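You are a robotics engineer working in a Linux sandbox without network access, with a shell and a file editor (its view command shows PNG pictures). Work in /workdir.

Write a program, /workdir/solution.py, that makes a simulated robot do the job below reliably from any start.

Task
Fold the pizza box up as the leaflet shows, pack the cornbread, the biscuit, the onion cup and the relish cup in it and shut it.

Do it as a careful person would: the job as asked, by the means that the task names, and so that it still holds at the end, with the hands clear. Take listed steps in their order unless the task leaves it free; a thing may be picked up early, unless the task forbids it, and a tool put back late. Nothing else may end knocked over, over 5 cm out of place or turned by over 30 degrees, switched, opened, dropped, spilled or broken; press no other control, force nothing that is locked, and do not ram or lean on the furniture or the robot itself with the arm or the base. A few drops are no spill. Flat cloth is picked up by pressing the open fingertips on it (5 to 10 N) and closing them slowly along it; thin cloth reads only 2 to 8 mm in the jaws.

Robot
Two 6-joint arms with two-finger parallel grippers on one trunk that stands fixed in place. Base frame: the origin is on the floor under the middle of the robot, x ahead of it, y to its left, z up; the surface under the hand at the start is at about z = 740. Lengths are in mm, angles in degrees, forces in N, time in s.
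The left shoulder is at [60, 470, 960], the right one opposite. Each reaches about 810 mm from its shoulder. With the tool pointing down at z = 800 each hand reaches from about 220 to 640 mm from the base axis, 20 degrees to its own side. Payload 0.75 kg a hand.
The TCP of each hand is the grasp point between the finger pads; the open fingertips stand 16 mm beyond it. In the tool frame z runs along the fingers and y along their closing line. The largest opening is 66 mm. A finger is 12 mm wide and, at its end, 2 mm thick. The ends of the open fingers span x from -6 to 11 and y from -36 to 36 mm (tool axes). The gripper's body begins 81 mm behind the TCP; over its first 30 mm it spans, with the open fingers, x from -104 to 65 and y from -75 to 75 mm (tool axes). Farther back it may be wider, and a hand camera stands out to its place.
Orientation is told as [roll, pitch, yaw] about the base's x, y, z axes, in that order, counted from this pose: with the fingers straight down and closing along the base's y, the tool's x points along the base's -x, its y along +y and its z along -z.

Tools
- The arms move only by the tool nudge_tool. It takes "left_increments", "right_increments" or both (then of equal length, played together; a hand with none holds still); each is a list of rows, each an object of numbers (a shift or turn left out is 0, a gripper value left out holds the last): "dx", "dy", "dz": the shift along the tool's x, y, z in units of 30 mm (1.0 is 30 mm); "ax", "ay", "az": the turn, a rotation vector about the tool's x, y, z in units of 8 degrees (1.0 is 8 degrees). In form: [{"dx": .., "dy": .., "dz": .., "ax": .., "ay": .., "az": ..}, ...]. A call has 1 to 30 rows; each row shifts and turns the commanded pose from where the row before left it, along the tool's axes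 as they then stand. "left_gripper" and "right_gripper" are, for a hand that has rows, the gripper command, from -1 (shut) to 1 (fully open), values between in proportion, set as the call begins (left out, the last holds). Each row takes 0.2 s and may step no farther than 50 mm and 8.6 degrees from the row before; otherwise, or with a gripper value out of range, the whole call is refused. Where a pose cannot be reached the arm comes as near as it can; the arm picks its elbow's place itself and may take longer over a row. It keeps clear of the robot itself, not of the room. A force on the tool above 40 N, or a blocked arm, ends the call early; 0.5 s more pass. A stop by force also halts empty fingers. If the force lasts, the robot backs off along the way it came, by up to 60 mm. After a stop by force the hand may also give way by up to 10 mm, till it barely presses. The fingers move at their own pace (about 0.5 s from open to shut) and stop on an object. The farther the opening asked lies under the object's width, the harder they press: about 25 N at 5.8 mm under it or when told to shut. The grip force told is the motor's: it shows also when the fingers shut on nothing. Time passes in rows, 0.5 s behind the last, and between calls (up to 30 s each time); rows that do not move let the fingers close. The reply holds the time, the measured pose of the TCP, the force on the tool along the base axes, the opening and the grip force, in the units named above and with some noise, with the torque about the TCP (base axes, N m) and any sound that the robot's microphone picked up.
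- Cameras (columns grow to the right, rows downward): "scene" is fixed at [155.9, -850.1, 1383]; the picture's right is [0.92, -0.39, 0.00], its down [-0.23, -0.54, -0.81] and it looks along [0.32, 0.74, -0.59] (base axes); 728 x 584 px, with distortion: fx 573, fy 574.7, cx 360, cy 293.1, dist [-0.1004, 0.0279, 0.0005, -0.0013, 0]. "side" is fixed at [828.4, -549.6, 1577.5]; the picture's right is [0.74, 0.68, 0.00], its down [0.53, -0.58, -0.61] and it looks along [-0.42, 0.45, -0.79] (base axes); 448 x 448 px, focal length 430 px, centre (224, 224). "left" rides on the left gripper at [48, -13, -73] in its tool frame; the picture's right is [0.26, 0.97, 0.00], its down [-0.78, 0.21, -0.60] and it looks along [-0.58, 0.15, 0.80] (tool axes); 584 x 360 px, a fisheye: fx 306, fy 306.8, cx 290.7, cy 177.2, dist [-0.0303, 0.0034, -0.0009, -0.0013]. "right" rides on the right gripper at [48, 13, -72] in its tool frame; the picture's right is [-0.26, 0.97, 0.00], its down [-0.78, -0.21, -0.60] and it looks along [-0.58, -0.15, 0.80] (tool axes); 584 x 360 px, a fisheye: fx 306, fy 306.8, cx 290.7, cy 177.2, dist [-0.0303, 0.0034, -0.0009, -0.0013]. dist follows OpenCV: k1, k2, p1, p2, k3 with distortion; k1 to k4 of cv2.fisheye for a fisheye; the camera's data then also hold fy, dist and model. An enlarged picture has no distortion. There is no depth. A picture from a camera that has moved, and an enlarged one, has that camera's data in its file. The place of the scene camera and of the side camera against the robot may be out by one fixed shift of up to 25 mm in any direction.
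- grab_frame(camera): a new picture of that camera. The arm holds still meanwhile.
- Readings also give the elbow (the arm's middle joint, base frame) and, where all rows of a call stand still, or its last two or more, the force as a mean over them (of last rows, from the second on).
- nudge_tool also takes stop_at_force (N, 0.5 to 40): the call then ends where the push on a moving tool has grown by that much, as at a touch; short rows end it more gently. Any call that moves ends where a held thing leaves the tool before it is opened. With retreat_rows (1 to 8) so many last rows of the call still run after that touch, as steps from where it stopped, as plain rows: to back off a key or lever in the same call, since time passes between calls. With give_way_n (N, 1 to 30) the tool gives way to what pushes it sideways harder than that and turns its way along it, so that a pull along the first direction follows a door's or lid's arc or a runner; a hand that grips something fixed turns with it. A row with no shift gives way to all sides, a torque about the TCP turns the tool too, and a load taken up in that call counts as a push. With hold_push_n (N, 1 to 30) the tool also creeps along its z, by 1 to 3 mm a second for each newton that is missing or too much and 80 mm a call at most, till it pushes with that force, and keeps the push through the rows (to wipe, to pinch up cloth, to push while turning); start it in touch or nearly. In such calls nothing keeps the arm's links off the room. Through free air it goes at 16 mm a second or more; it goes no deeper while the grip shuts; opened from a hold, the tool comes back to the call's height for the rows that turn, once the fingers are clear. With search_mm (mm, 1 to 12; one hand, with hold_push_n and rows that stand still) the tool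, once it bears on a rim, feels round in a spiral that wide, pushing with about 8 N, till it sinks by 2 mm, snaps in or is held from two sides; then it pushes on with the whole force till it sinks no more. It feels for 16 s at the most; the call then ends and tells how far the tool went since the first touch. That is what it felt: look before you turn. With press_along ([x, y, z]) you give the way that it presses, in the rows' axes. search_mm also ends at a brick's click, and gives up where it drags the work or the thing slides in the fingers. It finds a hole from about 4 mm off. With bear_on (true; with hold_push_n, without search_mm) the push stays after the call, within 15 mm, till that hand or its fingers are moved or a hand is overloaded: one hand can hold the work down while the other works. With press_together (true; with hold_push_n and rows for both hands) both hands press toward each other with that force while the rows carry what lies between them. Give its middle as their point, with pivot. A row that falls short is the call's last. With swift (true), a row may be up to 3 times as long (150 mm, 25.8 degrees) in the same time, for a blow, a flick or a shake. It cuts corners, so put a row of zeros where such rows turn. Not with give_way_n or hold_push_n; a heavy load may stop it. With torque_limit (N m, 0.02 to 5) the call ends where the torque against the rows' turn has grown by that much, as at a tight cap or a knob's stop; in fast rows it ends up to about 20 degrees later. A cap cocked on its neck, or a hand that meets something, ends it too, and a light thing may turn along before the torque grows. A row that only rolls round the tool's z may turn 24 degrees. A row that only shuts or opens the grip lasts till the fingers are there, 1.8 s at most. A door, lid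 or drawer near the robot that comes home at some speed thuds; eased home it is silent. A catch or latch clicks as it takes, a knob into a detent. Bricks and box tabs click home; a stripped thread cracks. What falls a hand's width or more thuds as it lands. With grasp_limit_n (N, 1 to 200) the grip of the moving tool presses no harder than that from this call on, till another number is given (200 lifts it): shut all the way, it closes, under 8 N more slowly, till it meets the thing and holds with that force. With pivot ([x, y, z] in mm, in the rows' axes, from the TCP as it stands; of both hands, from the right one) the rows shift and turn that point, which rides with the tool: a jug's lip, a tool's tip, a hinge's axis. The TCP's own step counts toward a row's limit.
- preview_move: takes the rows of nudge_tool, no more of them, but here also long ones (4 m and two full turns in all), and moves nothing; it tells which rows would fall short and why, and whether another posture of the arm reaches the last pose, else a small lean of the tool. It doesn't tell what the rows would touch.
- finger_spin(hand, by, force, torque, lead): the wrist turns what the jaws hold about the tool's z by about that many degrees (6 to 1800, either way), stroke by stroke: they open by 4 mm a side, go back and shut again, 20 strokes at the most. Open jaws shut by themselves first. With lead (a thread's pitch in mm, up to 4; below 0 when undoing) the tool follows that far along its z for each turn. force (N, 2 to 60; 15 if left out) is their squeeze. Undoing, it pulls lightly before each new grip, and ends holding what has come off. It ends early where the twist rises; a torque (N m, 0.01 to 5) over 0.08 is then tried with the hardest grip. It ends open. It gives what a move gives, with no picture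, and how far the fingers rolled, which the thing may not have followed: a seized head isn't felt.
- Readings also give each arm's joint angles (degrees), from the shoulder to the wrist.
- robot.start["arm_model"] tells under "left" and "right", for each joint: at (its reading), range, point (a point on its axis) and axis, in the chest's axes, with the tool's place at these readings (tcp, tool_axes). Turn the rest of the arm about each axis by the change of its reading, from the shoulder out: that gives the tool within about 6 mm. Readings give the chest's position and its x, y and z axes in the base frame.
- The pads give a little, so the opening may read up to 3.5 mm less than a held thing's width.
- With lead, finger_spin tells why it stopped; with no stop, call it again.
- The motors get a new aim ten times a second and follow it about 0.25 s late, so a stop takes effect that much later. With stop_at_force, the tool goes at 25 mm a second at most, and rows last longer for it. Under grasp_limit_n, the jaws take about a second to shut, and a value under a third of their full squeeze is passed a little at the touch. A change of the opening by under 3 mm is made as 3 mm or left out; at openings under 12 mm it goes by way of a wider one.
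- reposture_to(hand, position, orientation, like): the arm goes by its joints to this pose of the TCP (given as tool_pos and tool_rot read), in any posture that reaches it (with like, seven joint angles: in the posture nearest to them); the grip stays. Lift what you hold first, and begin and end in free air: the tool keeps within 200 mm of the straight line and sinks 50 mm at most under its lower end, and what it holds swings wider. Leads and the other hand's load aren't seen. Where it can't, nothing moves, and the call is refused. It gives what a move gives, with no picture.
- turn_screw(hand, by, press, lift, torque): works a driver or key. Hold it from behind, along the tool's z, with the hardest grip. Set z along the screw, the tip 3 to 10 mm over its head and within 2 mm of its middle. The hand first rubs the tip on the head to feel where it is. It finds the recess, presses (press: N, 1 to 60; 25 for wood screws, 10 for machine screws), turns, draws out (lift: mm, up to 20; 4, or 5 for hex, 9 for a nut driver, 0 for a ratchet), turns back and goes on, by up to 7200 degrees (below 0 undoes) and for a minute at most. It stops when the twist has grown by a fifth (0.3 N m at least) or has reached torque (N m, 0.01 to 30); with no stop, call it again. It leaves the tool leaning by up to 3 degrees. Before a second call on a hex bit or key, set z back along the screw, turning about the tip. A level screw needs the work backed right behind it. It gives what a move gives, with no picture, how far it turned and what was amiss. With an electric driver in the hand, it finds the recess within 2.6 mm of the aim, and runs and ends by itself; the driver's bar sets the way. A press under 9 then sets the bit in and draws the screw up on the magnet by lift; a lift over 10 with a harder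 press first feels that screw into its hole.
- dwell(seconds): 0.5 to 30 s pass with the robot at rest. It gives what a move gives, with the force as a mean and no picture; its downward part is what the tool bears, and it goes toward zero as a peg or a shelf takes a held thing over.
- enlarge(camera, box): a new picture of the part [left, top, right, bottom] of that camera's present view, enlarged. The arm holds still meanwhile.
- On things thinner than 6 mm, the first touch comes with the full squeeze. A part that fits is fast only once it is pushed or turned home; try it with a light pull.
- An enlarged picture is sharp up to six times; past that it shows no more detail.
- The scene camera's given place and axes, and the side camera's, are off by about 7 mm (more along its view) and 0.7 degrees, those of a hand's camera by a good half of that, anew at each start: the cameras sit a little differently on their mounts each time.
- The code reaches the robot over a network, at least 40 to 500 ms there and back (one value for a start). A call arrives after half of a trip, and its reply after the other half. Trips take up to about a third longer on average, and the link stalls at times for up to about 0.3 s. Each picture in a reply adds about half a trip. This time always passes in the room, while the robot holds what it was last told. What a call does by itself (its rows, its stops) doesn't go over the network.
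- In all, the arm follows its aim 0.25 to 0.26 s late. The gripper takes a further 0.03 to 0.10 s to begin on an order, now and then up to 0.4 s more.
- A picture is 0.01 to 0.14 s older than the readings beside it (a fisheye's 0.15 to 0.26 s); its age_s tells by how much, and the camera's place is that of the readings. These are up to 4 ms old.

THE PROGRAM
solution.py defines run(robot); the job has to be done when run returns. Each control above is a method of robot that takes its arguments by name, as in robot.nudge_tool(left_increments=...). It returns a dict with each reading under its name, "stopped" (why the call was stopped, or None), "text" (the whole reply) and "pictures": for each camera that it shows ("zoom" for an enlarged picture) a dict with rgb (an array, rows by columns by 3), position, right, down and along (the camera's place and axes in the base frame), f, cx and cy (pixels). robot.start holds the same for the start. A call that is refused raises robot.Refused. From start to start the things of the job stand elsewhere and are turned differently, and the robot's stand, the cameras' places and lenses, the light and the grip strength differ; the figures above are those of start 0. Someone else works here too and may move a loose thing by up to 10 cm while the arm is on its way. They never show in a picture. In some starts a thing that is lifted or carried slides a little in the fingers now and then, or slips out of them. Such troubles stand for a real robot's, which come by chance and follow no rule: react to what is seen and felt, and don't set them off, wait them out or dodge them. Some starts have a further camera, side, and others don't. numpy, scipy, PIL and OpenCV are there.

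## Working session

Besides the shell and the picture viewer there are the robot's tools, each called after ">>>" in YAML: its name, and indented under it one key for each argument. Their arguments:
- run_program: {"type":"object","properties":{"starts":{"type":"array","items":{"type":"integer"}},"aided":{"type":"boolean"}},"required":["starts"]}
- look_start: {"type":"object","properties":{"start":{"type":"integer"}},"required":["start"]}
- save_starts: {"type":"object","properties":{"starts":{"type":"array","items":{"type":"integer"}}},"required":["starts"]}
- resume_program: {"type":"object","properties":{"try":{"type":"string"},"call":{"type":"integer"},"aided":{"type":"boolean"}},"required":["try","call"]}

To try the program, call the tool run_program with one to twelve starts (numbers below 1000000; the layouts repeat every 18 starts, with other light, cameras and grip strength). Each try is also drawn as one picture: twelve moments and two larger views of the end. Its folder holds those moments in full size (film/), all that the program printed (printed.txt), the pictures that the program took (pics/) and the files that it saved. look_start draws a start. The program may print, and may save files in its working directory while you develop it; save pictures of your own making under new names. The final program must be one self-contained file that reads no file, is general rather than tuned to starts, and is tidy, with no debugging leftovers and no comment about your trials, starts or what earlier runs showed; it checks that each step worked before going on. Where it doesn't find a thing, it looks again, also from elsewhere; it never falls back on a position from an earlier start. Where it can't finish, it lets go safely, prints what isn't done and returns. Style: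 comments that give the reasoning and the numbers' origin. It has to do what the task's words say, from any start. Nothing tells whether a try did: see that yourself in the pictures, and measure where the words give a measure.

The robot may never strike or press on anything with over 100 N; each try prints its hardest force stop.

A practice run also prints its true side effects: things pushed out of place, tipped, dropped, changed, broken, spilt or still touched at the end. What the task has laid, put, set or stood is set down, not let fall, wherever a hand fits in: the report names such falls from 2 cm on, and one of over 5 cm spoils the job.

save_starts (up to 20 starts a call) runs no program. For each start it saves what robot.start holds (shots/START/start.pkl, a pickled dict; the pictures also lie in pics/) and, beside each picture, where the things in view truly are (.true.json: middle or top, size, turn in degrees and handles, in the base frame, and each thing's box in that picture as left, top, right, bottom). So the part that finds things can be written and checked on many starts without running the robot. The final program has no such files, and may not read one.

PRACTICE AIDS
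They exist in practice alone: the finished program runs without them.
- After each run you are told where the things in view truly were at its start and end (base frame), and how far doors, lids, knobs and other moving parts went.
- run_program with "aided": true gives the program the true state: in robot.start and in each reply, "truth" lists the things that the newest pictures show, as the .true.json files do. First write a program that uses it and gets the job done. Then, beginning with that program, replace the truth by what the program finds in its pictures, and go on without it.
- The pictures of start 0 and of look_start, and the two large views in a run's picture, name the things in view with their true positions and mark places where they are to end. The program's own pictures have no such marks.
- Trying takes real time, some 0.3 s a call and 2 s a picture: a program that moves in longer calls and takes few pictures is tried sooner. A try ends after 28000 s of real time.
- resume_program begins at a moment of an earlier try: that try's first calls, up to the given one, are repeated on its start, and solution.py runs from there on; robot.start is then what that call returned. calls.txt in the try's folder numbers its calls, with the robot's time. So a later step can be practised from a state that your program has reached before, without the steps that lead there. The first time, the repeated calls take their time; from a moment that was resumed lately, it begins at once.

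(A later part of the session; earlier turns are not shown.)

```bash
cd /workdir && cat dev/lib0.py
```

```text
import numpy as np, cv2, pickle
from scipy.spatial.transform import Rotation as Ro
A=lambda *v: np.array(v,float)
R0=np.diag([-1.,1,-1])
UP=A(0,0,1)
def rot(r): return Ro.from_euler('xyz',r,degrees=True).as_matrix()@R0
def unit(v): v=np.asarray(v,float); return v/np.linalg.norm(v)
def turn(ax,deg): return Ro.from_rotvec(unit(ax)*np.radians(deg)).as_matrix()
def frame(z,y):
    z=unit(z); y=np.asarray(y,float); y=unit(y-z*(y@z)); return np.stack([np.cross(y,z),y,z],1)
SH={'left':A(60,470,960),'right':A(60,-470,960)}
L1,L2,L3=305.9,300.,199.7
LO=np.radians([-175,-104+11.2,2-11.2+0,-175,-105,-175]);HI=np.radians([175,70+11.2,178,175,126,175])
def Rz(a): c,s=np.cos(a),np.sin(a); return np.array([[c,-s,0],[s,c,0],[0,0,1]])
def Ry(a): c,s=np.cos(a),np.sin(a); return np.array([[c,0,s],[0,1,0],[-s,0,c]])
def fk(side,q):
    R=Rz(q[0])@Ry(q[1]); p=SH[side]+R[:,2]*L1
    R=R@Ry(q[2]); p=p+R[:,2]*L2
    R=R@Rz(q[3])@Ry(q[4])@Rz(q[5])
    return p+R[:,2]*L3,R
def ik(side,p,R):
    w=p-R[:,2]*L3-SH[side]; d=np.linalg.norm(w)
    c=(d*d-L1*L1-L2*L2)/(2*L1*L2)
    e=np.arccos(np.clip(c,-1,1))
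    a=np.arctan2(w[1],w[0]); s=np.arctan2(np.hypot(w[0],w[1]),w[2])-np.arctan2(L2*np.sin(e),L1+L2*np.cos(e))
    M=(Rz(a)@Ry(s+e)).T@R
    return A(a,s,e,np.arctan2(M[1,2],M[0,2]),np.arccos(np.clip(M[2,2],-1,1)),np.arctan2(M[2,1],-M[2,0]))
def project(pic,P):
    P=np.asarray(P,float); R=np.array([pic['right'],pic['down'],pic['along']],float)
    q=(P-np.asarray(pic['position'],float))@R.T
    z=np.maximum(q[...,2],1e-6); x=q[...,0]/z; y=q[...,1]/z
    d=pic.get('dist')
    if d is not None and pic.get('model')=='fisheye':
        r=np.hypot(q[...,0],q[...,1])+1e-9; t=np.arctan2(r,q[...,2]); t2=t*t
        td=t*(1+t2*(d[0]+t2*(d[1]+t2*(d[2]+t2*d[3])))); x=q[...,0]/r*td; y=q[...,1]/r*td
    elif d is not None:
        r2=x*x+y*y; k=1+r2*(d[0]+r2*(d[1]+r2*d[4]))
        x,y=x*k+2*d[2]*x*y+d[3]*(r2+2*x*x),y*k+d[2]*(r2+2*y*y)+2*d[3]*x*y
    return np.stack([pic['f']*x+pic['cx'],pic.get('fy',pic['f'])*y+pic['cy']],-1)
def sag(side,q,F=None,at=None):
    R=Rz(q[0]);ax=[UP,R[:,1]];pt=[SH[side],SH[side]];R=R@Ry(q[1]);p=SH[side]+R[:,2]*L1;ax.append(R[:,1]);pt.append(p);el=p
    R=R@Ry(q[2]);p=p+R[:,2]*L2;ax.append(R[:,2]);pt.append(p);R=R@Rz(q[3]);ax.append(R[:,1]);pt.append(p);R=R@Ry(q[4]);ax.append(R[:,2]);pt.append(p);R=R@Rz(q[5])
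    ms=[(1,.8,(SH[side]+el)/2),(2,.75,(el+p)/2),(5,.8,p+R@A(-6,0,100))]
    tau=np.array([sum(m*9.81e-3*ax[j]@np.cross(c-pt[j],-UP) for k,m,c in ms if k>=j) for j in range(6)])
    if F is not None: return np.cross(ax,at-np.array(pt))@F/1000/KP
    return np.radians(tau*[0,.12,.17,.5,.5,0])
KP=A(150,265,227,20,45,10)
FRIC=np.radians([.12,.65,.5,.12,.1,.25])
OFF={'left':np.radians([-0.8,0.4,-0.9,2.2,0.7,-1.7]),'right':np.radians([0.4,-0.3,0.3,-0.8,-0.7,-0.8])}
TIP=A(2,0,16)
def FING(sg,w=66): return A(2,sg*(w/2+1),16)
np.set_printoptions(precision=1,suppress=True,linewidth=200)
SHORT={'right side':'ns','left side':'fs','right front ear':'nfe','left front ear':'ffe','right back ear':'nbe','left back ear':'fbe','front wall':'fw','wall top':'wt','inner wall':'iw','back wall':'bw','lid':'lid','right lid wing':'nw','left lid wing':'fwg','lid flap':'lf'}
class Bot:
    def __init__(s,robot,cmd=None):
        s.robot=robot; s.r=robot.start; s.log=[]; s.cams=dict(robot.start.get('pictures',{})); s.n=0
        s.cmd={h:fk(h,s.q(h)-sag(h,s.q(h))) for h in SH}; s.want={h:s.pose(h) for h in SH}; s.lead={h:np.zeros(6) for h in SH}; s.force={h:(np.zeros(3),TIP) for h in SH}
    def q(s,h): return ik(h,np.array(s.r[h+'_tool_pos']),rot(s.r[h+'_tool_rot']))
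    def pose(s,h): return fk(h,s.q(h)+OFF[h])
    def aim(s,h,g,G,F=None,pt=TIP):
        if F is not None: s.force[h]=(F,pt)
        q=ik(h,g,G); dq=q-ik(h,*s.want[h]); s.want[h]=(g,G)
        if q[2]<.15 or q[1]>1.40 or q[4]>2.18 or q[4]<.1 or abs(q[5])>3: print('  LIMIT',h,np.degrees(q))
        s.lead[h]=np.clip(s.lead[h]+dq*4,-FRIC,FRIC)
        return fk(h,q-OFF[h]-sag(h,q)+s.lead[h]+sag(h,q,s.force[h][0],g+G@s.force[h][1]))
    def box(s):
        t=s.truth()['pizza box']; s.C=np.r_[t['centre'][:2],752.]; s.B=Rz(np.radians(t['yaw']+180)); return lambda *p: s.C+s.B@A(*p)
    def tip(s,h,pt=TIP): p,R=s.pose(h); return p+R@pt
    def line(s,h,goals,pt=TIP,step=25,ang=6):
        p,R=s.want[h]; p=p+R@pt; out=[]
        for g,G in goals:
            G=R if G is None else G; g=np.asarray(g,float)
            v=Ro.from_matrix(R.T@G).as_rotvec()
            n=int(max(1,np.ceil(np.linalg.norm(g-p)/step),np.ceil(np.degrees(np.linalg.norm(v))/ang)))
            for k in range(1,n+1):
                Rk=R@Ro.from_rotvec(v*k/n).as_matrix(); out.append((p+(g-p)*k/n-Rk@pt,Rk))
            p,R=g,G
        return out
    def play(s,paths,grip={},**kw):
        n=max(len(v) for v in paths.values())
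        for k0 in range(0,n,30):
            args=dict(kw)
            for h,path in paths.items():
                rows=[]; p,R=s.cmd[h]
                for k in range(k0,min(n,k0+30)):
                    g,G=s.aim(h,*path[min(k,len(path)-1)])
                    d=R.T@(g-p)/30; a=np.degrees(Ro.from_matrix(R.T@G).as_rotvec())/8
                    rows.append(dict(zip(('dx','dy','dz','ax','ay','az'),map(float,np.r_[d,a])))); p,R=g,G
                s.cmd[h]=(p,R); args[h+'_increments']=rows
                if h in grip: args[h+'_gripper']=float(np.clip(grip[h]/33-1,-1,1))
            s.r=s.robot.nudge_tool(**args); s.n+=1
            s.log.append(dict(n=s.n,paths={h:v[k0:k0+30] for h,v in paths.items()},cmd=dict(s.cmd),st=pickle.dumps((s.cmd,s.want,s.lead,s.force)),r={k:v for k,v in s.r.items() if k!='pictures'}))
            ex=[l for l in s.r['text'].split('\n') if not l.startswith(('clock','left_','right_','chest','stop')) and 'allow a turn' not in l]
            if s.r['stopped'] or ex or 'sound' in s.r: print('  !!',s.n,s.r['stopped'],ex,s.r.get('sound'))
            if s.r['stopped'] and 'left the tool' in s.r['stopped']:
                k=k0+int(s.r['stopped'].split('row ')[1].split()[0])-1
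                for h in SH: s.cmd[h]=(np.array(s.r[h+'_tool_pos']),rot(s.r[h+'_tool_rot']))
                return s.play({h:(paths[h][k:] or paths[h][-1:]) if h in paths else [s.want[h]] for h in SH},grip,**kw)
            if s.r['stopped'] or any('out of reach' in l for l in ex): raise RuntimeError('stopped')
        return s.r
    def go(s,h,g,G=None,pt=TIP,step=25,grip=None,**kw):
        goals=[(g,G)]
        if G is not None and np.trace(G.T@s.want[h][1])<1:
            m,M=fk(h,(ik(h,*s.want[h])+ik(h,g-G@pt,G))/2);goals.insert(0,((s.want[h][0]+s.want[h][1]@pt+g)/2,M))
        return s.play({h:s.line(h,goals,pt,step)},{} if grip is None else {h:grip},**kw)
    def press(s,h,F,pt=TIP,n=4):
        F0=s.force[h][0]; return s.play({h:[s.want[h]+(F0+(F-F0)*(k+1)/n,pt) for k in range(n)]})
    def dq(s,h): return np.round(np.degrees(s.q(h)+OFF[h]-ik(h,*s.want[h])),2)
    def grip(s,h,w,n=3,**kw): return s.play({h:[s.want[h]]*n},{h:w},**kw)
    def grab(s,c):
        r=s.robot.grab_frame(camera=c); s.n+=1; s.cams[c]=r['pictures'][c]; s.last=r
        s.log.append(dict(n=s.n,pic=c,r={k:v for k,v in s.r.items() if k!='pictures'},truth=r.get('truth')))
        return r['pictures'][c]
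    def zoom(s,c,P,size):
        if c not in s.cams: s.grab(c)
        pic=s.cams[c]; u,v=project(pic,P); h=size/2*pic['f']/np.linalg.norm(P-pic['position']); H,W=pic['rgb'].shape[:2]
        r=s.robot.enlarge(camera=c,box=[int(max(0,u-h)),int(max(0,v-h*H/W)),int(min(W,u+h)),int(min(H,v+h*H/W))]); s.n+=1; s.last=r
        return r['pictures']['zoom']
    def truth(s,r=None):
        return {t['name'].replace('pizza box ',''):t for t in (r or s.r).get('truth',[])}
    def show(s,tag,h=None,pt=TIP,r=None):
        T=s.truth(r); b=T.get('pizza box',{})
        o=f"{s.n} {tag} box {b.get('centre')} {b.get('yaw')} t{b.get('tilt')} "+' '.join(f"{SHORT.get(k,k)}={t['now']:.0f}" for k,t in T.items() if abs(t.get('now',0))>0.5)
        if h: 
            p,R=s.want[h]; o+=f" | tip {(s.tip(h,pt)-s.C)@s.B} lag {s.tip(h,pt)-p-R@pt} F {np.array(s.r[h+'_contact_force'])} o {s.r[h+'_opening']}"
        print(o)
    def end(s):
        pickle.dump(s.log,open('log.pkl','wb')); print('\n'*3000)
def run(robot):
    import traceback
    global BOT
    BOT=b=Bot(robot)
    if 'STATE' in globals(): b.cmd,b.want,b.lead,b.force=pickle.loads(STATE); b.n=CALL
    try: main(b)
    except RuntimeError: b.show('abort'); b.grab('side'); b.grab('scene')
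    except Exception: traceback.print_exc(); print(traceback.format_exc())
    b.end()
def radial(h,P,tilt):
    d=unit((P-SH[h])*[1,1,0]);t=np.radians(tilt);return frame(d*np.sin(t)-UP*np.cos(t),np.cross(UP,d))
cs=lambda a:np.cos(np.radians(a)); sn=lambda a:np.sin(np.radians(a))

def hold(b,x,y,F=16,tilt=30,h='left',w=66,az=None):
    W=b.box();P=W(x,y,3)
    b.go(h,P+UP*70,radial(h,P if az is None else SH[h]+A(cs(az),sn(az),0),tilt),grip=w)
    b.go(h,P+UP*10,step=12);b.go(h,P+UP*4,step=2);b.press(h,-UP*F)
def unhold(b,up=40,h='left'):
    b.press(h,0*UP);p,R=b.want[h];b.go(h,p+R@TIP+UP*up)
def dwell(b,t):
    while t>0:
        b.r=b.robot.dwell(seconds=min(t,30));b.n+=1;t-=30
        ex=[l for l in b.r['text'].split('\n') if not l.startswith(('clock','left_','right_','chest','stop')) and 'allow a turn' not in l]
        if ex: print('  !!',b.n,ex,[k for k in b.r if not k.startswith(('left','right','chest'))])
X,Y=A(1,0,0),A(0,1,0)
def okq(h,P,R,pt):
    q=np.degrees(ik(h,P-R@pt,R));return q[1]<77 and q[2]>22 and 12<q[4]<122 and abs(q[5])<170 and abs(q[3])<170
def lean(h,Ps,R,pt,axis=X,a0=0):
    for a in sorted(range(-56,57,2),key=lambda a:abs(a-a0)):
        Q=turn(axis,a)@R
        if all(okq(h,P,Q,pt) for P in Ps): return Q
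    print('NO LEAN',h,Ps);raise RuntimeError
def across(b,h): return frame(-UP,b.B@X*(1 if h=='left' else -1))
def fing(R,d,w=66,back=0): return A(2,np.sign(R[:,1]@d)*(w/2+.096*back),16-back)
def xlean(b,h,Ps,r,pt,a0=0):
    T=turn(b.B@Y,-r);return lean(h,Ps,T@across(b,h),pt,T@b.B@X,a0)
def settle(b,h,pt,n=2,lim=12):
    p,R=b.want[h];g=p+R@pt;c=g.copy()
    for k in range(n):
        c+=g-b.tip(h,pt);c=g+(c-g)*min(1,lim/np.linalg.norm(c-g));b.go(h,c,pt=pt,step=3)
def park(b,h,z=150):
    p,R=b.want[h];t=p+R@TIP;t[2]=max(t[2],752+z);P=A(330,230 if h=='left' else -430,752+z+40)
    b.play({h:b.line(h,[(t,None),(P,radial(h,P,0))],step=35,ang=7)})

def drag(b,h,x,y,goal,n=3):
    W=b.box();P=W(x,y,4);b.go(h,P+UP*80,frame(-UP,Y) if h=='right' else radial(h,P,25),grip=66);b.go(h,P,step=10);b.press(h,-UP*10)
    for k in range(n):
        d=np.r_[goal-np.array(b.truth()['pizza box']['centre'][:2]),0]
        if np.linalg.norm(d)<3: break
        p,R=b.want[h];b.go(h,p+R@TIP+d*1.15,step=6);b.show('drag',h)
    unhold(b,60,h)
def roll(b):
    W=b.box();h='right';L='left';y=65;f=fing(across(b,L),-X)
    u=lambda a:A(-cs(a),0,sn(a))
    def arc(t):
        k=min(1,t/25);return W(*(A(91.5,y,1.5)+183*u(t)+(43.5-12*k)*u(1.18*t)+(8.5-7*k)*u(1.18*t-90)))
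    G=lambda t:xlean(b,L,[arc(t)],np.interp(t,[4,12],[13,25]),f,np.interp(t,[0,62],[-18,-26]))
    b.go(h,W(102,-50,60),frame(A(-sn(10),0,-cs(10)),b.B@Y));b.go(h,W(102,-50,10),step=12);b.go(h,W(102,-50,4),step=2);b.press(h,-UP*18);W=b.box()
    b.go(L,W(-153,y,60),G(0),f);b.go(L,W(-153,y,-5),pt=f,step=10);b.go(L,W(-135,y,-6),pt=f,step=5);b.show('under',L,f)
    b.play({L:b.line(L,[(arc(t),G(t)) for t in np.r_[1:6,6:55:2]],f,10)});b.show('rolled',L,f)
    p,R=b.want[L];g=p+R@f
    for w in (44,22,0): b.play({L:b.line(L,[(g,None)],fing(R,-X,w),4)},{L:w})
    dwell(b,2);b.show('pinched',L)
    b.press(h,0*UP);b.go(h,W(135,-50,50),step=8);b.go(h,W(130,-150,130));b.show('unpinned',L)
    b.go(L,W(-91.5,y,38),xlean(b,L,[W(-91.5,y,38)],0,TIP,-20),step=12);dwell(b,2);b.show('down',L)
    b.go(L,W(-113,y,32),xlean(b,L,[W(-113,y,32)],25,TIP,-20),step=8);b.grip(L,66);b.go(L,W(-113,y+40,120));b.show('free')
    W=b.box();b.go(h,W(0,-143,80),across(b,h));b.go(h,W(0,-143,4),step=8);b.press(h,-UP*8);dwell(b,3);unhold(b,90,h);b.show('flat');b.grab('side')
def side(b,s,a0):
    h='right';y=-62;yt=14 if s<0 else 3;W=b.box()
    G=lambda a,t=0:turn(b.B@Y,s*(90-a))@turn(b.B@X,t)@across(b,h)
    at=lambda a,r=31:W(s*(91.5+r*cs(a)),y,1.5+r*sn(a))
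    f=fing(G(90),s*X,66,22);P=at(a0,53.5)+s*b.B@X*17;P[2]=max(P[2],752+25)
    b.go(h,P+UP*70,G(80,yt),f,grip=66)
    hold(b,-s*10,70,18,38);W=b.box()
    b.go(h,P,pt=f,step=8);b.show('astride',h,f)
    b.play({h:b.line(h,[(at(a,53.5),G(max(a,80),yt)) for a in np.linspace(a0,93,12)],f,6)});b.show('upright',h,f)
    for w in (44,22,0): b.go(h,at(90),G(90,yt),fing(G(90),s*X,w),4,w)
    b.show('pinch',h);unhold(b,30);b.go('left',W(-20,130,100))
    b.play({h:b.line(h,[(at(a),G(a,yt)) for a in range(95,141,5)])});dwell(b,3);b.show('over',h);print(b.dq(h))
    b.play({h:b.line(h,[(at(a),G(a,yt)) for a in range(134,79,-6)])});b.grip(h,50);b.go(h,at(80)+UP*70);b.show('set',h)
def ear(b,s,e,ang):
    W=b.box();h='right';d0=-1 if e*s>0 else 1
    def at(a):
        d=b.B@A(-s*sn(a),e*cs(a),0)
        return W(s*94,e*93,30+5*min(1,a/7)+2*sn(a))+42*d,frame(-UP,np.cross(UP,d*e*d0))
    P,R=at(0)
    b.go(h,P+UP*55,R,grip=40);b.go(h,P,step=10);b.grip(h,0);b.show('pinch',h)
    b.play({h:b.line(h,[at(a) for a in np.linspace(0,70,11)[1:]],ang=8)});b.show('ear half',h)
    b.play({h:b.line(h,[at(a) for a in np.linspace(70,ang,13)[1:]],ang=8)});dwell(b,3);b.show('ear',h);print(b.dq(h),b.r['right_torque'])
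    b.play({h:b.line(h,[at(a) for a in np.linspace(ang,85,10)[1:]],ang=8)});b.grip(h,30);b.go(h,at(85)[0]+UP*55);b.show('ear set')
def chain(a,t,r):
    return A(0,96.5+53.1*cs(a)+6.6*cs(a+t/2)+r*cs(a+t),1.5+53.1*sn(a)+6.6*sn(a+t/2)+r*sn(a+t))
def front1(b,goal=A(385,-120)):
    W=b.box();h='right';L='left';C0,B0=b.C,b.B
    P=A(-91.5-31*cs(80),15,1.5+31*sn(80));R=turn(Y,-10)@frame(-UP,-X)
    b.go(h,W(*P)+UP*70,B0@R,grip=40);b.go(h,W(*P),step=10);b.grip(h,0);b.show('pinch',h)
    def pose(k,m):
        T=turn(X,14*k)@turn(Y,-3*k);o=A(0,-96,0);B=Ro.from_rotvec(Ro.from_matrix(B0).as_rotvec()*(1-m)).as_matrix();C=C0+(np.r_[goal,752]-C0)*m
        return C+B@(o+T@(P-o)+UP*20*k),B@T@R
    b.play({h:b.line(h,[pose(1,0),pose(1,1)],step=8)});b.show('lifted',h);b.zoom('scene',W(0,150,40),400);print(b.truth(b.last).get('inner wall'))
    b.C=np.r_[goal,752];b.B=np.eye(3);W=lambda *p:b.C+A(*p)
    G=lambda t,l=0:turn(X,-t)@turn(Y,-l)@frame(-UP,Y)
    b.go(L,W(0,250,115),G(60),grip=66);b.go(L,W(0,180,78),step=8);b.grip(L,0);b.show('took',L);b.zoom('scene',W(0,150,40),400)
    b.play({h:b.line(h,[pose(k,1) for k in np.linspace(1,0,11)[1:]]),L:b.line(L,[(W(0,180,78)*k+(1-k)*W(*chain(28,21,30)),G(60*k+41*(1-k))) for k in np.linspace(1,0,11)[1:]])});b.show('lowered',L)
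    b.grip(h,40);b.go(h,pose(0,1)[0]+UP*60);b.show('let go',L)
def rhold(b,x=15,y=-42,F=22):
    W=b.box();h='right';b.go(h,W(x,y,90),turn(b.B@X,28)@across(b,h),grip=44);b.go(h,W(x,y,13),step=12);b.go(h,W(x,y,7),step=2);b.press(h,-UP*F)
def front2(b):
    L='left';rhold(b,F=24);W=b.box()
    G=lambda t:b.B@turn(X,-t)@turn(Y,-np.interp(t,[0,30],[23,0]))@frame(-UP,Y)
    def to(tag,p,q,n=6):
        b.play({L:[(W(*chain(a,t,30))-G(90-a-t)@TIP,G(90-a-t),-F*b.B@A(0,cs(a),sn(a)),TIP) for a,t,F in np.linspace(p,q,n+1)[1:]]});b.show(tag,L)
    K=[(28,21,0),(35,14,0),(60,14,0),(84,14,4),(76,26,13),(62,43,13),(45,65,13),(20,95,10)]
    for k in range(len(K)-1): to('c%d'%k,K[k],K[k+1])
    dwell(b,3);b.show('z')
    K=[K[-1],(25,75,0),(45,52,0),(38,52,0)]
    for k in range(len(K)-1): to('r%d'%k,K[k],K[k+1])
    b.grip(L,30);b.go(L,W(*chain(38,52,80)));b.show('set',L)
def front3(b):
    L='left';W=b.box();b.grab('side');T=b.truth(b.last);a0=T['front wall']['now'];t0=T['inner wall']['now']+T['wall top']['now'];x=-48;r=43
    G=lambda t:b.B@turn(X,-t)@turn(Y,-np.interp(t,[0,25],[29,0]))@frame(-UP,Y)
    f=lambda w=58:fing(G(0),-Y,w)
    def at(a,t,o=2.5):
        k=min(t,85);return W(x,96.5+53.1*cs(a)+6.6*cs(a+k)+r*cs(a+t)+o*sn(a+t),1.5+53.1*sn(a)+6.6*sn(a+k)+r*sn(a+t)-o*cs(a+t))
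    b.go(L,at(a0,t0,15)+UP*40,G(32),f(),grip=58);b.go(L,at(a0,t0,15),pt=f(),step=10)
    def to(tag,p,q,n=8,w=48):
        b.play({L:[(at(a,t)-G(g)@f(max(w,9)),G(g),A(0,fy,fz),f(w)) for a,t,g,fy,fz in np.linspace(p,q,n+1)[1:]]},{L:w});b.show(tag,L,f(w))
    K=[(a0,t0,32,0,0),(82,80,5,-3,-1),(81,102,0,2,-7),(78,122,0,3,-8),(85,140,0,3,-7),(89,152,0,2,-5),(90,165,0,0,-4),(90,180,0,0,-4)]
    for k,(n,w) in enumerate(((20,58),(8,58),(8,58),(8,48),(6,36),(6,22),(4,0))):
        to('p%d'%k,K[k],K[k+1],n,w)
        if k==2:
            for j in range(12):
                dwell(b,8)
                if b.tip(L,f())[2]<752+48: break
            b.show('sunk',L,f())
    for j in range(8):
        dwell(b,4);b.show('wait',L);print(b.r.get('sound'))
        if b.r['left_opening']<10: break
    b.press(L,0*UP);b.grip(L,50);b.show('open',L);b.go(L,W(-78,95,90));b.show('free',L);b.zoom('side',W(0,100,40),300);b.show('z',r=b.last)
def chord(b,O,d,th,d0=42,tag=''):
    h='right';ax=np.cross(UP,d);R=turn(b.B@X,-12)@across(b,h);G=lambda t:turn(ax,t)@R;f=lambda w:fing(R,d,w)
    P=O+d*d0+UP*5;T=48
    we=(d0*sn(th)+2.5*cs(th)+1.5)/sn(T+180-th)
    jgo(b,h,P-d*33+UP*80,G(0),66);b.go(h,P+UP*6,G(0),f(66),10);b.go(h,P,None,f(66),2);b.press(h,-UP*9,f(66));b.show(tag+' down',h,f(66))
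    K=[(66,10,9),(58,22,9),(50,34,9),(42,44,9),(34,T,10),(26,T,11),(20,T,12),(we,T,13)]
    def to(k0,k1):
        b.play({h:[(P-G(t)@f(k1[0]),G(t),-UP*F,f(k1[0])) for w,t,F in np.linspace(k0,k1,5)[1:]]},{h:k1[0]})
    k0=(66,0,9)
    for k in K: to(k0,k);k0=k;b.show(tag+' w%d'%k[0],h,f(b.r['right_opening']))
    dwell(b,7);b.show(tag+' max',h,f(b.r['right_opening']));b.zoom('side',P,250)
    for k in K[-2::-2]: to(k0,k);k0=k
    b.press(h,0*UP);b.go(h,P+UP*80-d*5,G(0),f(66));b.show(tag+' set')
def ang(b,tag='',names=('front wall','wall top','inner wall'),cam='side'):
    T=b.truth()
    if not all(k in T for k in names): b.grab(cam);T={**T,**b.truth(b.last)}
    v=[T[k]['now'] if k in T else np.nan for k in names];o=''
    if names[0]=='front wall':
        a,k,t=np.cumsum(np.nan_to_num(v,nan=89.8));o='tab y %.2f z %.2f'%(96.5+53.1*cs(a)+6.6*cs(k)+53.9*cs(t),1.5+53.1*sn(a)+6.6*sn(k)+53.9*sn(t))
    print(b.n,tag,b.r['clock'],v,o,b.r['left_opening'],b.r['left_contact_force'])
def clamp(b,x=-25):
    W=b.box();L='left';R=b.B@turn(Y,-8)@frame(-UP,Y)
    b.go(L,W(x-10,93,85),R,grip=50);b.go(L,W(x,93,22),step=10);b.grip(L,0);b.show('clamp',L)
    o=W(0,98,0);P=W(x,93,22);ax=b.B@X
    return lambda p:(o+turn(ax,-p)@(P-o),turn(ax,-p)@R)
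def bend(b,O,c,u,n,r,al,top,tag):
    h='right'
    def at(t,sg,back=0):
        d=u*cs(t)+n*sn(t);z=-(d*sn(al)+c*cs(al));return O+d*r-z*back,frame(z,sg*(n*cs(t)-u*sn(t)))
    sg=min((1,-1),key=lambda s:max(abs(ik(h,at(t,s)[0],at(t,s)[1])[5]) for t in range(0,top,10)))
    P,R=at(0,sg,55);jgo(b,h,P+n*50,R,66);b.go(h,P,R);b.go(h,at(0,sg)[0],step=10);b.grip(h,0);b.show(tag+' pinch',h)
    b.play({h:b.line(h,[at(t,sg) for t in np.linspace(0,top,26)[1:]])});dwell(b,7);b.zoom('side',O,300);b.grab('side');b.show(tag+' max',h,r=b.last)
    b.play({h:b.line(h,[at(t,sg) for t in np.linspace(top,.6*top,10)[1:]])});b.grip(h,40);P,R=at(.6*top,sg,90);b.go(h,P+n*50);b.grab('side');b.show(tag+' set',r=b.last)
def jgo(b,h,P,R,w):
    q0=ik(h,*b.want[h]);q1=ik(h,P-R@TIP,R);P0=b.want[h][0]+b.want[h][1]@TIP
    b.play({h:b.line(h,[(P0+(P-P0)*k,fk(h,q0+(q1-q0)*k)[1]) for k in np.linspace(0,1,7)[1:]],ang=7)},{h:w})
def lidpt(b,l,s,o=0,x=0): return A(x,-96.7-53.3*cs(b)-s*cs(b+l)-o*sn(b+l),1.5+53.3*sn(b)+s*sn(b+l)-o*cs(b+l))
def look(b,tag,h=None): b.grab('side');b.show(tag,h,r=b.last)
def raiselid(b):
    W=b.box();h='right'
    def at(a,back=0):
        k=np.interp(a,[0,20,95,115],[0,0,10,25]);g=min(a+80,122);d=A(0,-cs(a+80),sn(a+80))
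        return W(*(lidpt(a-k,k,182,0,-30)+d*(22+back))),b.B@frame(A(0,cs(g),-sn(g)),A(0,sn(g),cs(g)))
    jgo(b,h,*at(0,70),44);b.go(h,at(0)[0],step=10);b.grip(h,0)
    b.play({h:b.line(h,[at(a) for a in np.linspace(0,42,11)[1:]])})
    f=lambda w:A(2,-w/2+1,16)
    b.play({h:[(at(a)[0]-at(a)[1]@f(w),at(a)[1]) for a,w in ((44,14),(47,26),(50,30))]},{h:30})
    b.play({h:b.line(h,[at(a) for a in np.linspace(50,112,15)[1:]],f(30))});dwell(b,6);look(b,'raised',h);print(b.truth(b.last).get('lid'))
    b.play({h:b.line(h,[at(a) for a in np.linspace(112,38,16)[1:]],f(30))});b.go(h,at(38,50)[0]);look(b,'rest');print(b.truth(b.last).get('lid'))
def shut(b):
    W=b.box();h='right';L='left';S=125
    def at(a,l,e,o=0): return W(*lidpt(a,l,S,1.5+5*abs(cs(a+l-e))+o,32)),turn(b.B@X,90-e)@across(b,h)
    def to(p,q,n): b.play({h:b.line(h,[at(*k) for k in np.linspace(p,q,n+1)[1:]])})
    P,R=at(21,0,13);b.go(h,W(0,-340,240));jgo(b,h,W(32,-380,170),R,66);b.go(h,P-R[:,2]*110);b.go(h,P);look(b,'behind',h)
    to((21,0,13),(48,0,13),7);to((48,0,13),(85,7,40),12);look(b,'up',h);to((85,7,40),(91,28,50),8);look(b,'62',h)
    b.press(L,0*UP);b.grip(L,40);b.go(L,W(-30,100,72),turn(b.B@X,-12)@b.want[L][1],step=10)
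    RL=turn(b.B@X,-35)@across(b,L);jgo(b,L,W(-32,160,90),RL,66);look(b,'let go',h)
    to((91,28,50),(90,45,55),8);look(b,'45',h);to((90,45,55),(90,70,60),10);look(b,'20',h);b.zoom('side',W(0,0,60),400)
    W=b.box();f=A(7,0,16)
    b.go(L,W(-32,125,62),pt=f);b.go(L,W(-32,81,62),pt=f,step=4);look(b,'tuck',L);b.zoom('side',W(0,0,60),400)
    b.play({h:b.line(h,[at(90,l,60) for l in np.linspace(70,82,13)[1:]]),L:b.line(L,[(W(-32,y,62),None) for y in np.interp(range(12),[6,11],[81,87])],f)});look(b,'in',h)
    b.go(L,W(-32,160,90),pt=f);to((90,82,60),(90,90,60),8);b.press(h,-UP*10);dwell(b,8);look(b,'shut',h)
    unhold(b,100,h);park(b,h);park(b,L)
    for k in range(3): ang(b,'',('back wall','lid','lid flap'));dwell(b,30)
    b.zoom('side',W(0,0,30),350);b.zoom('scene',W(0,0,30),350)
```

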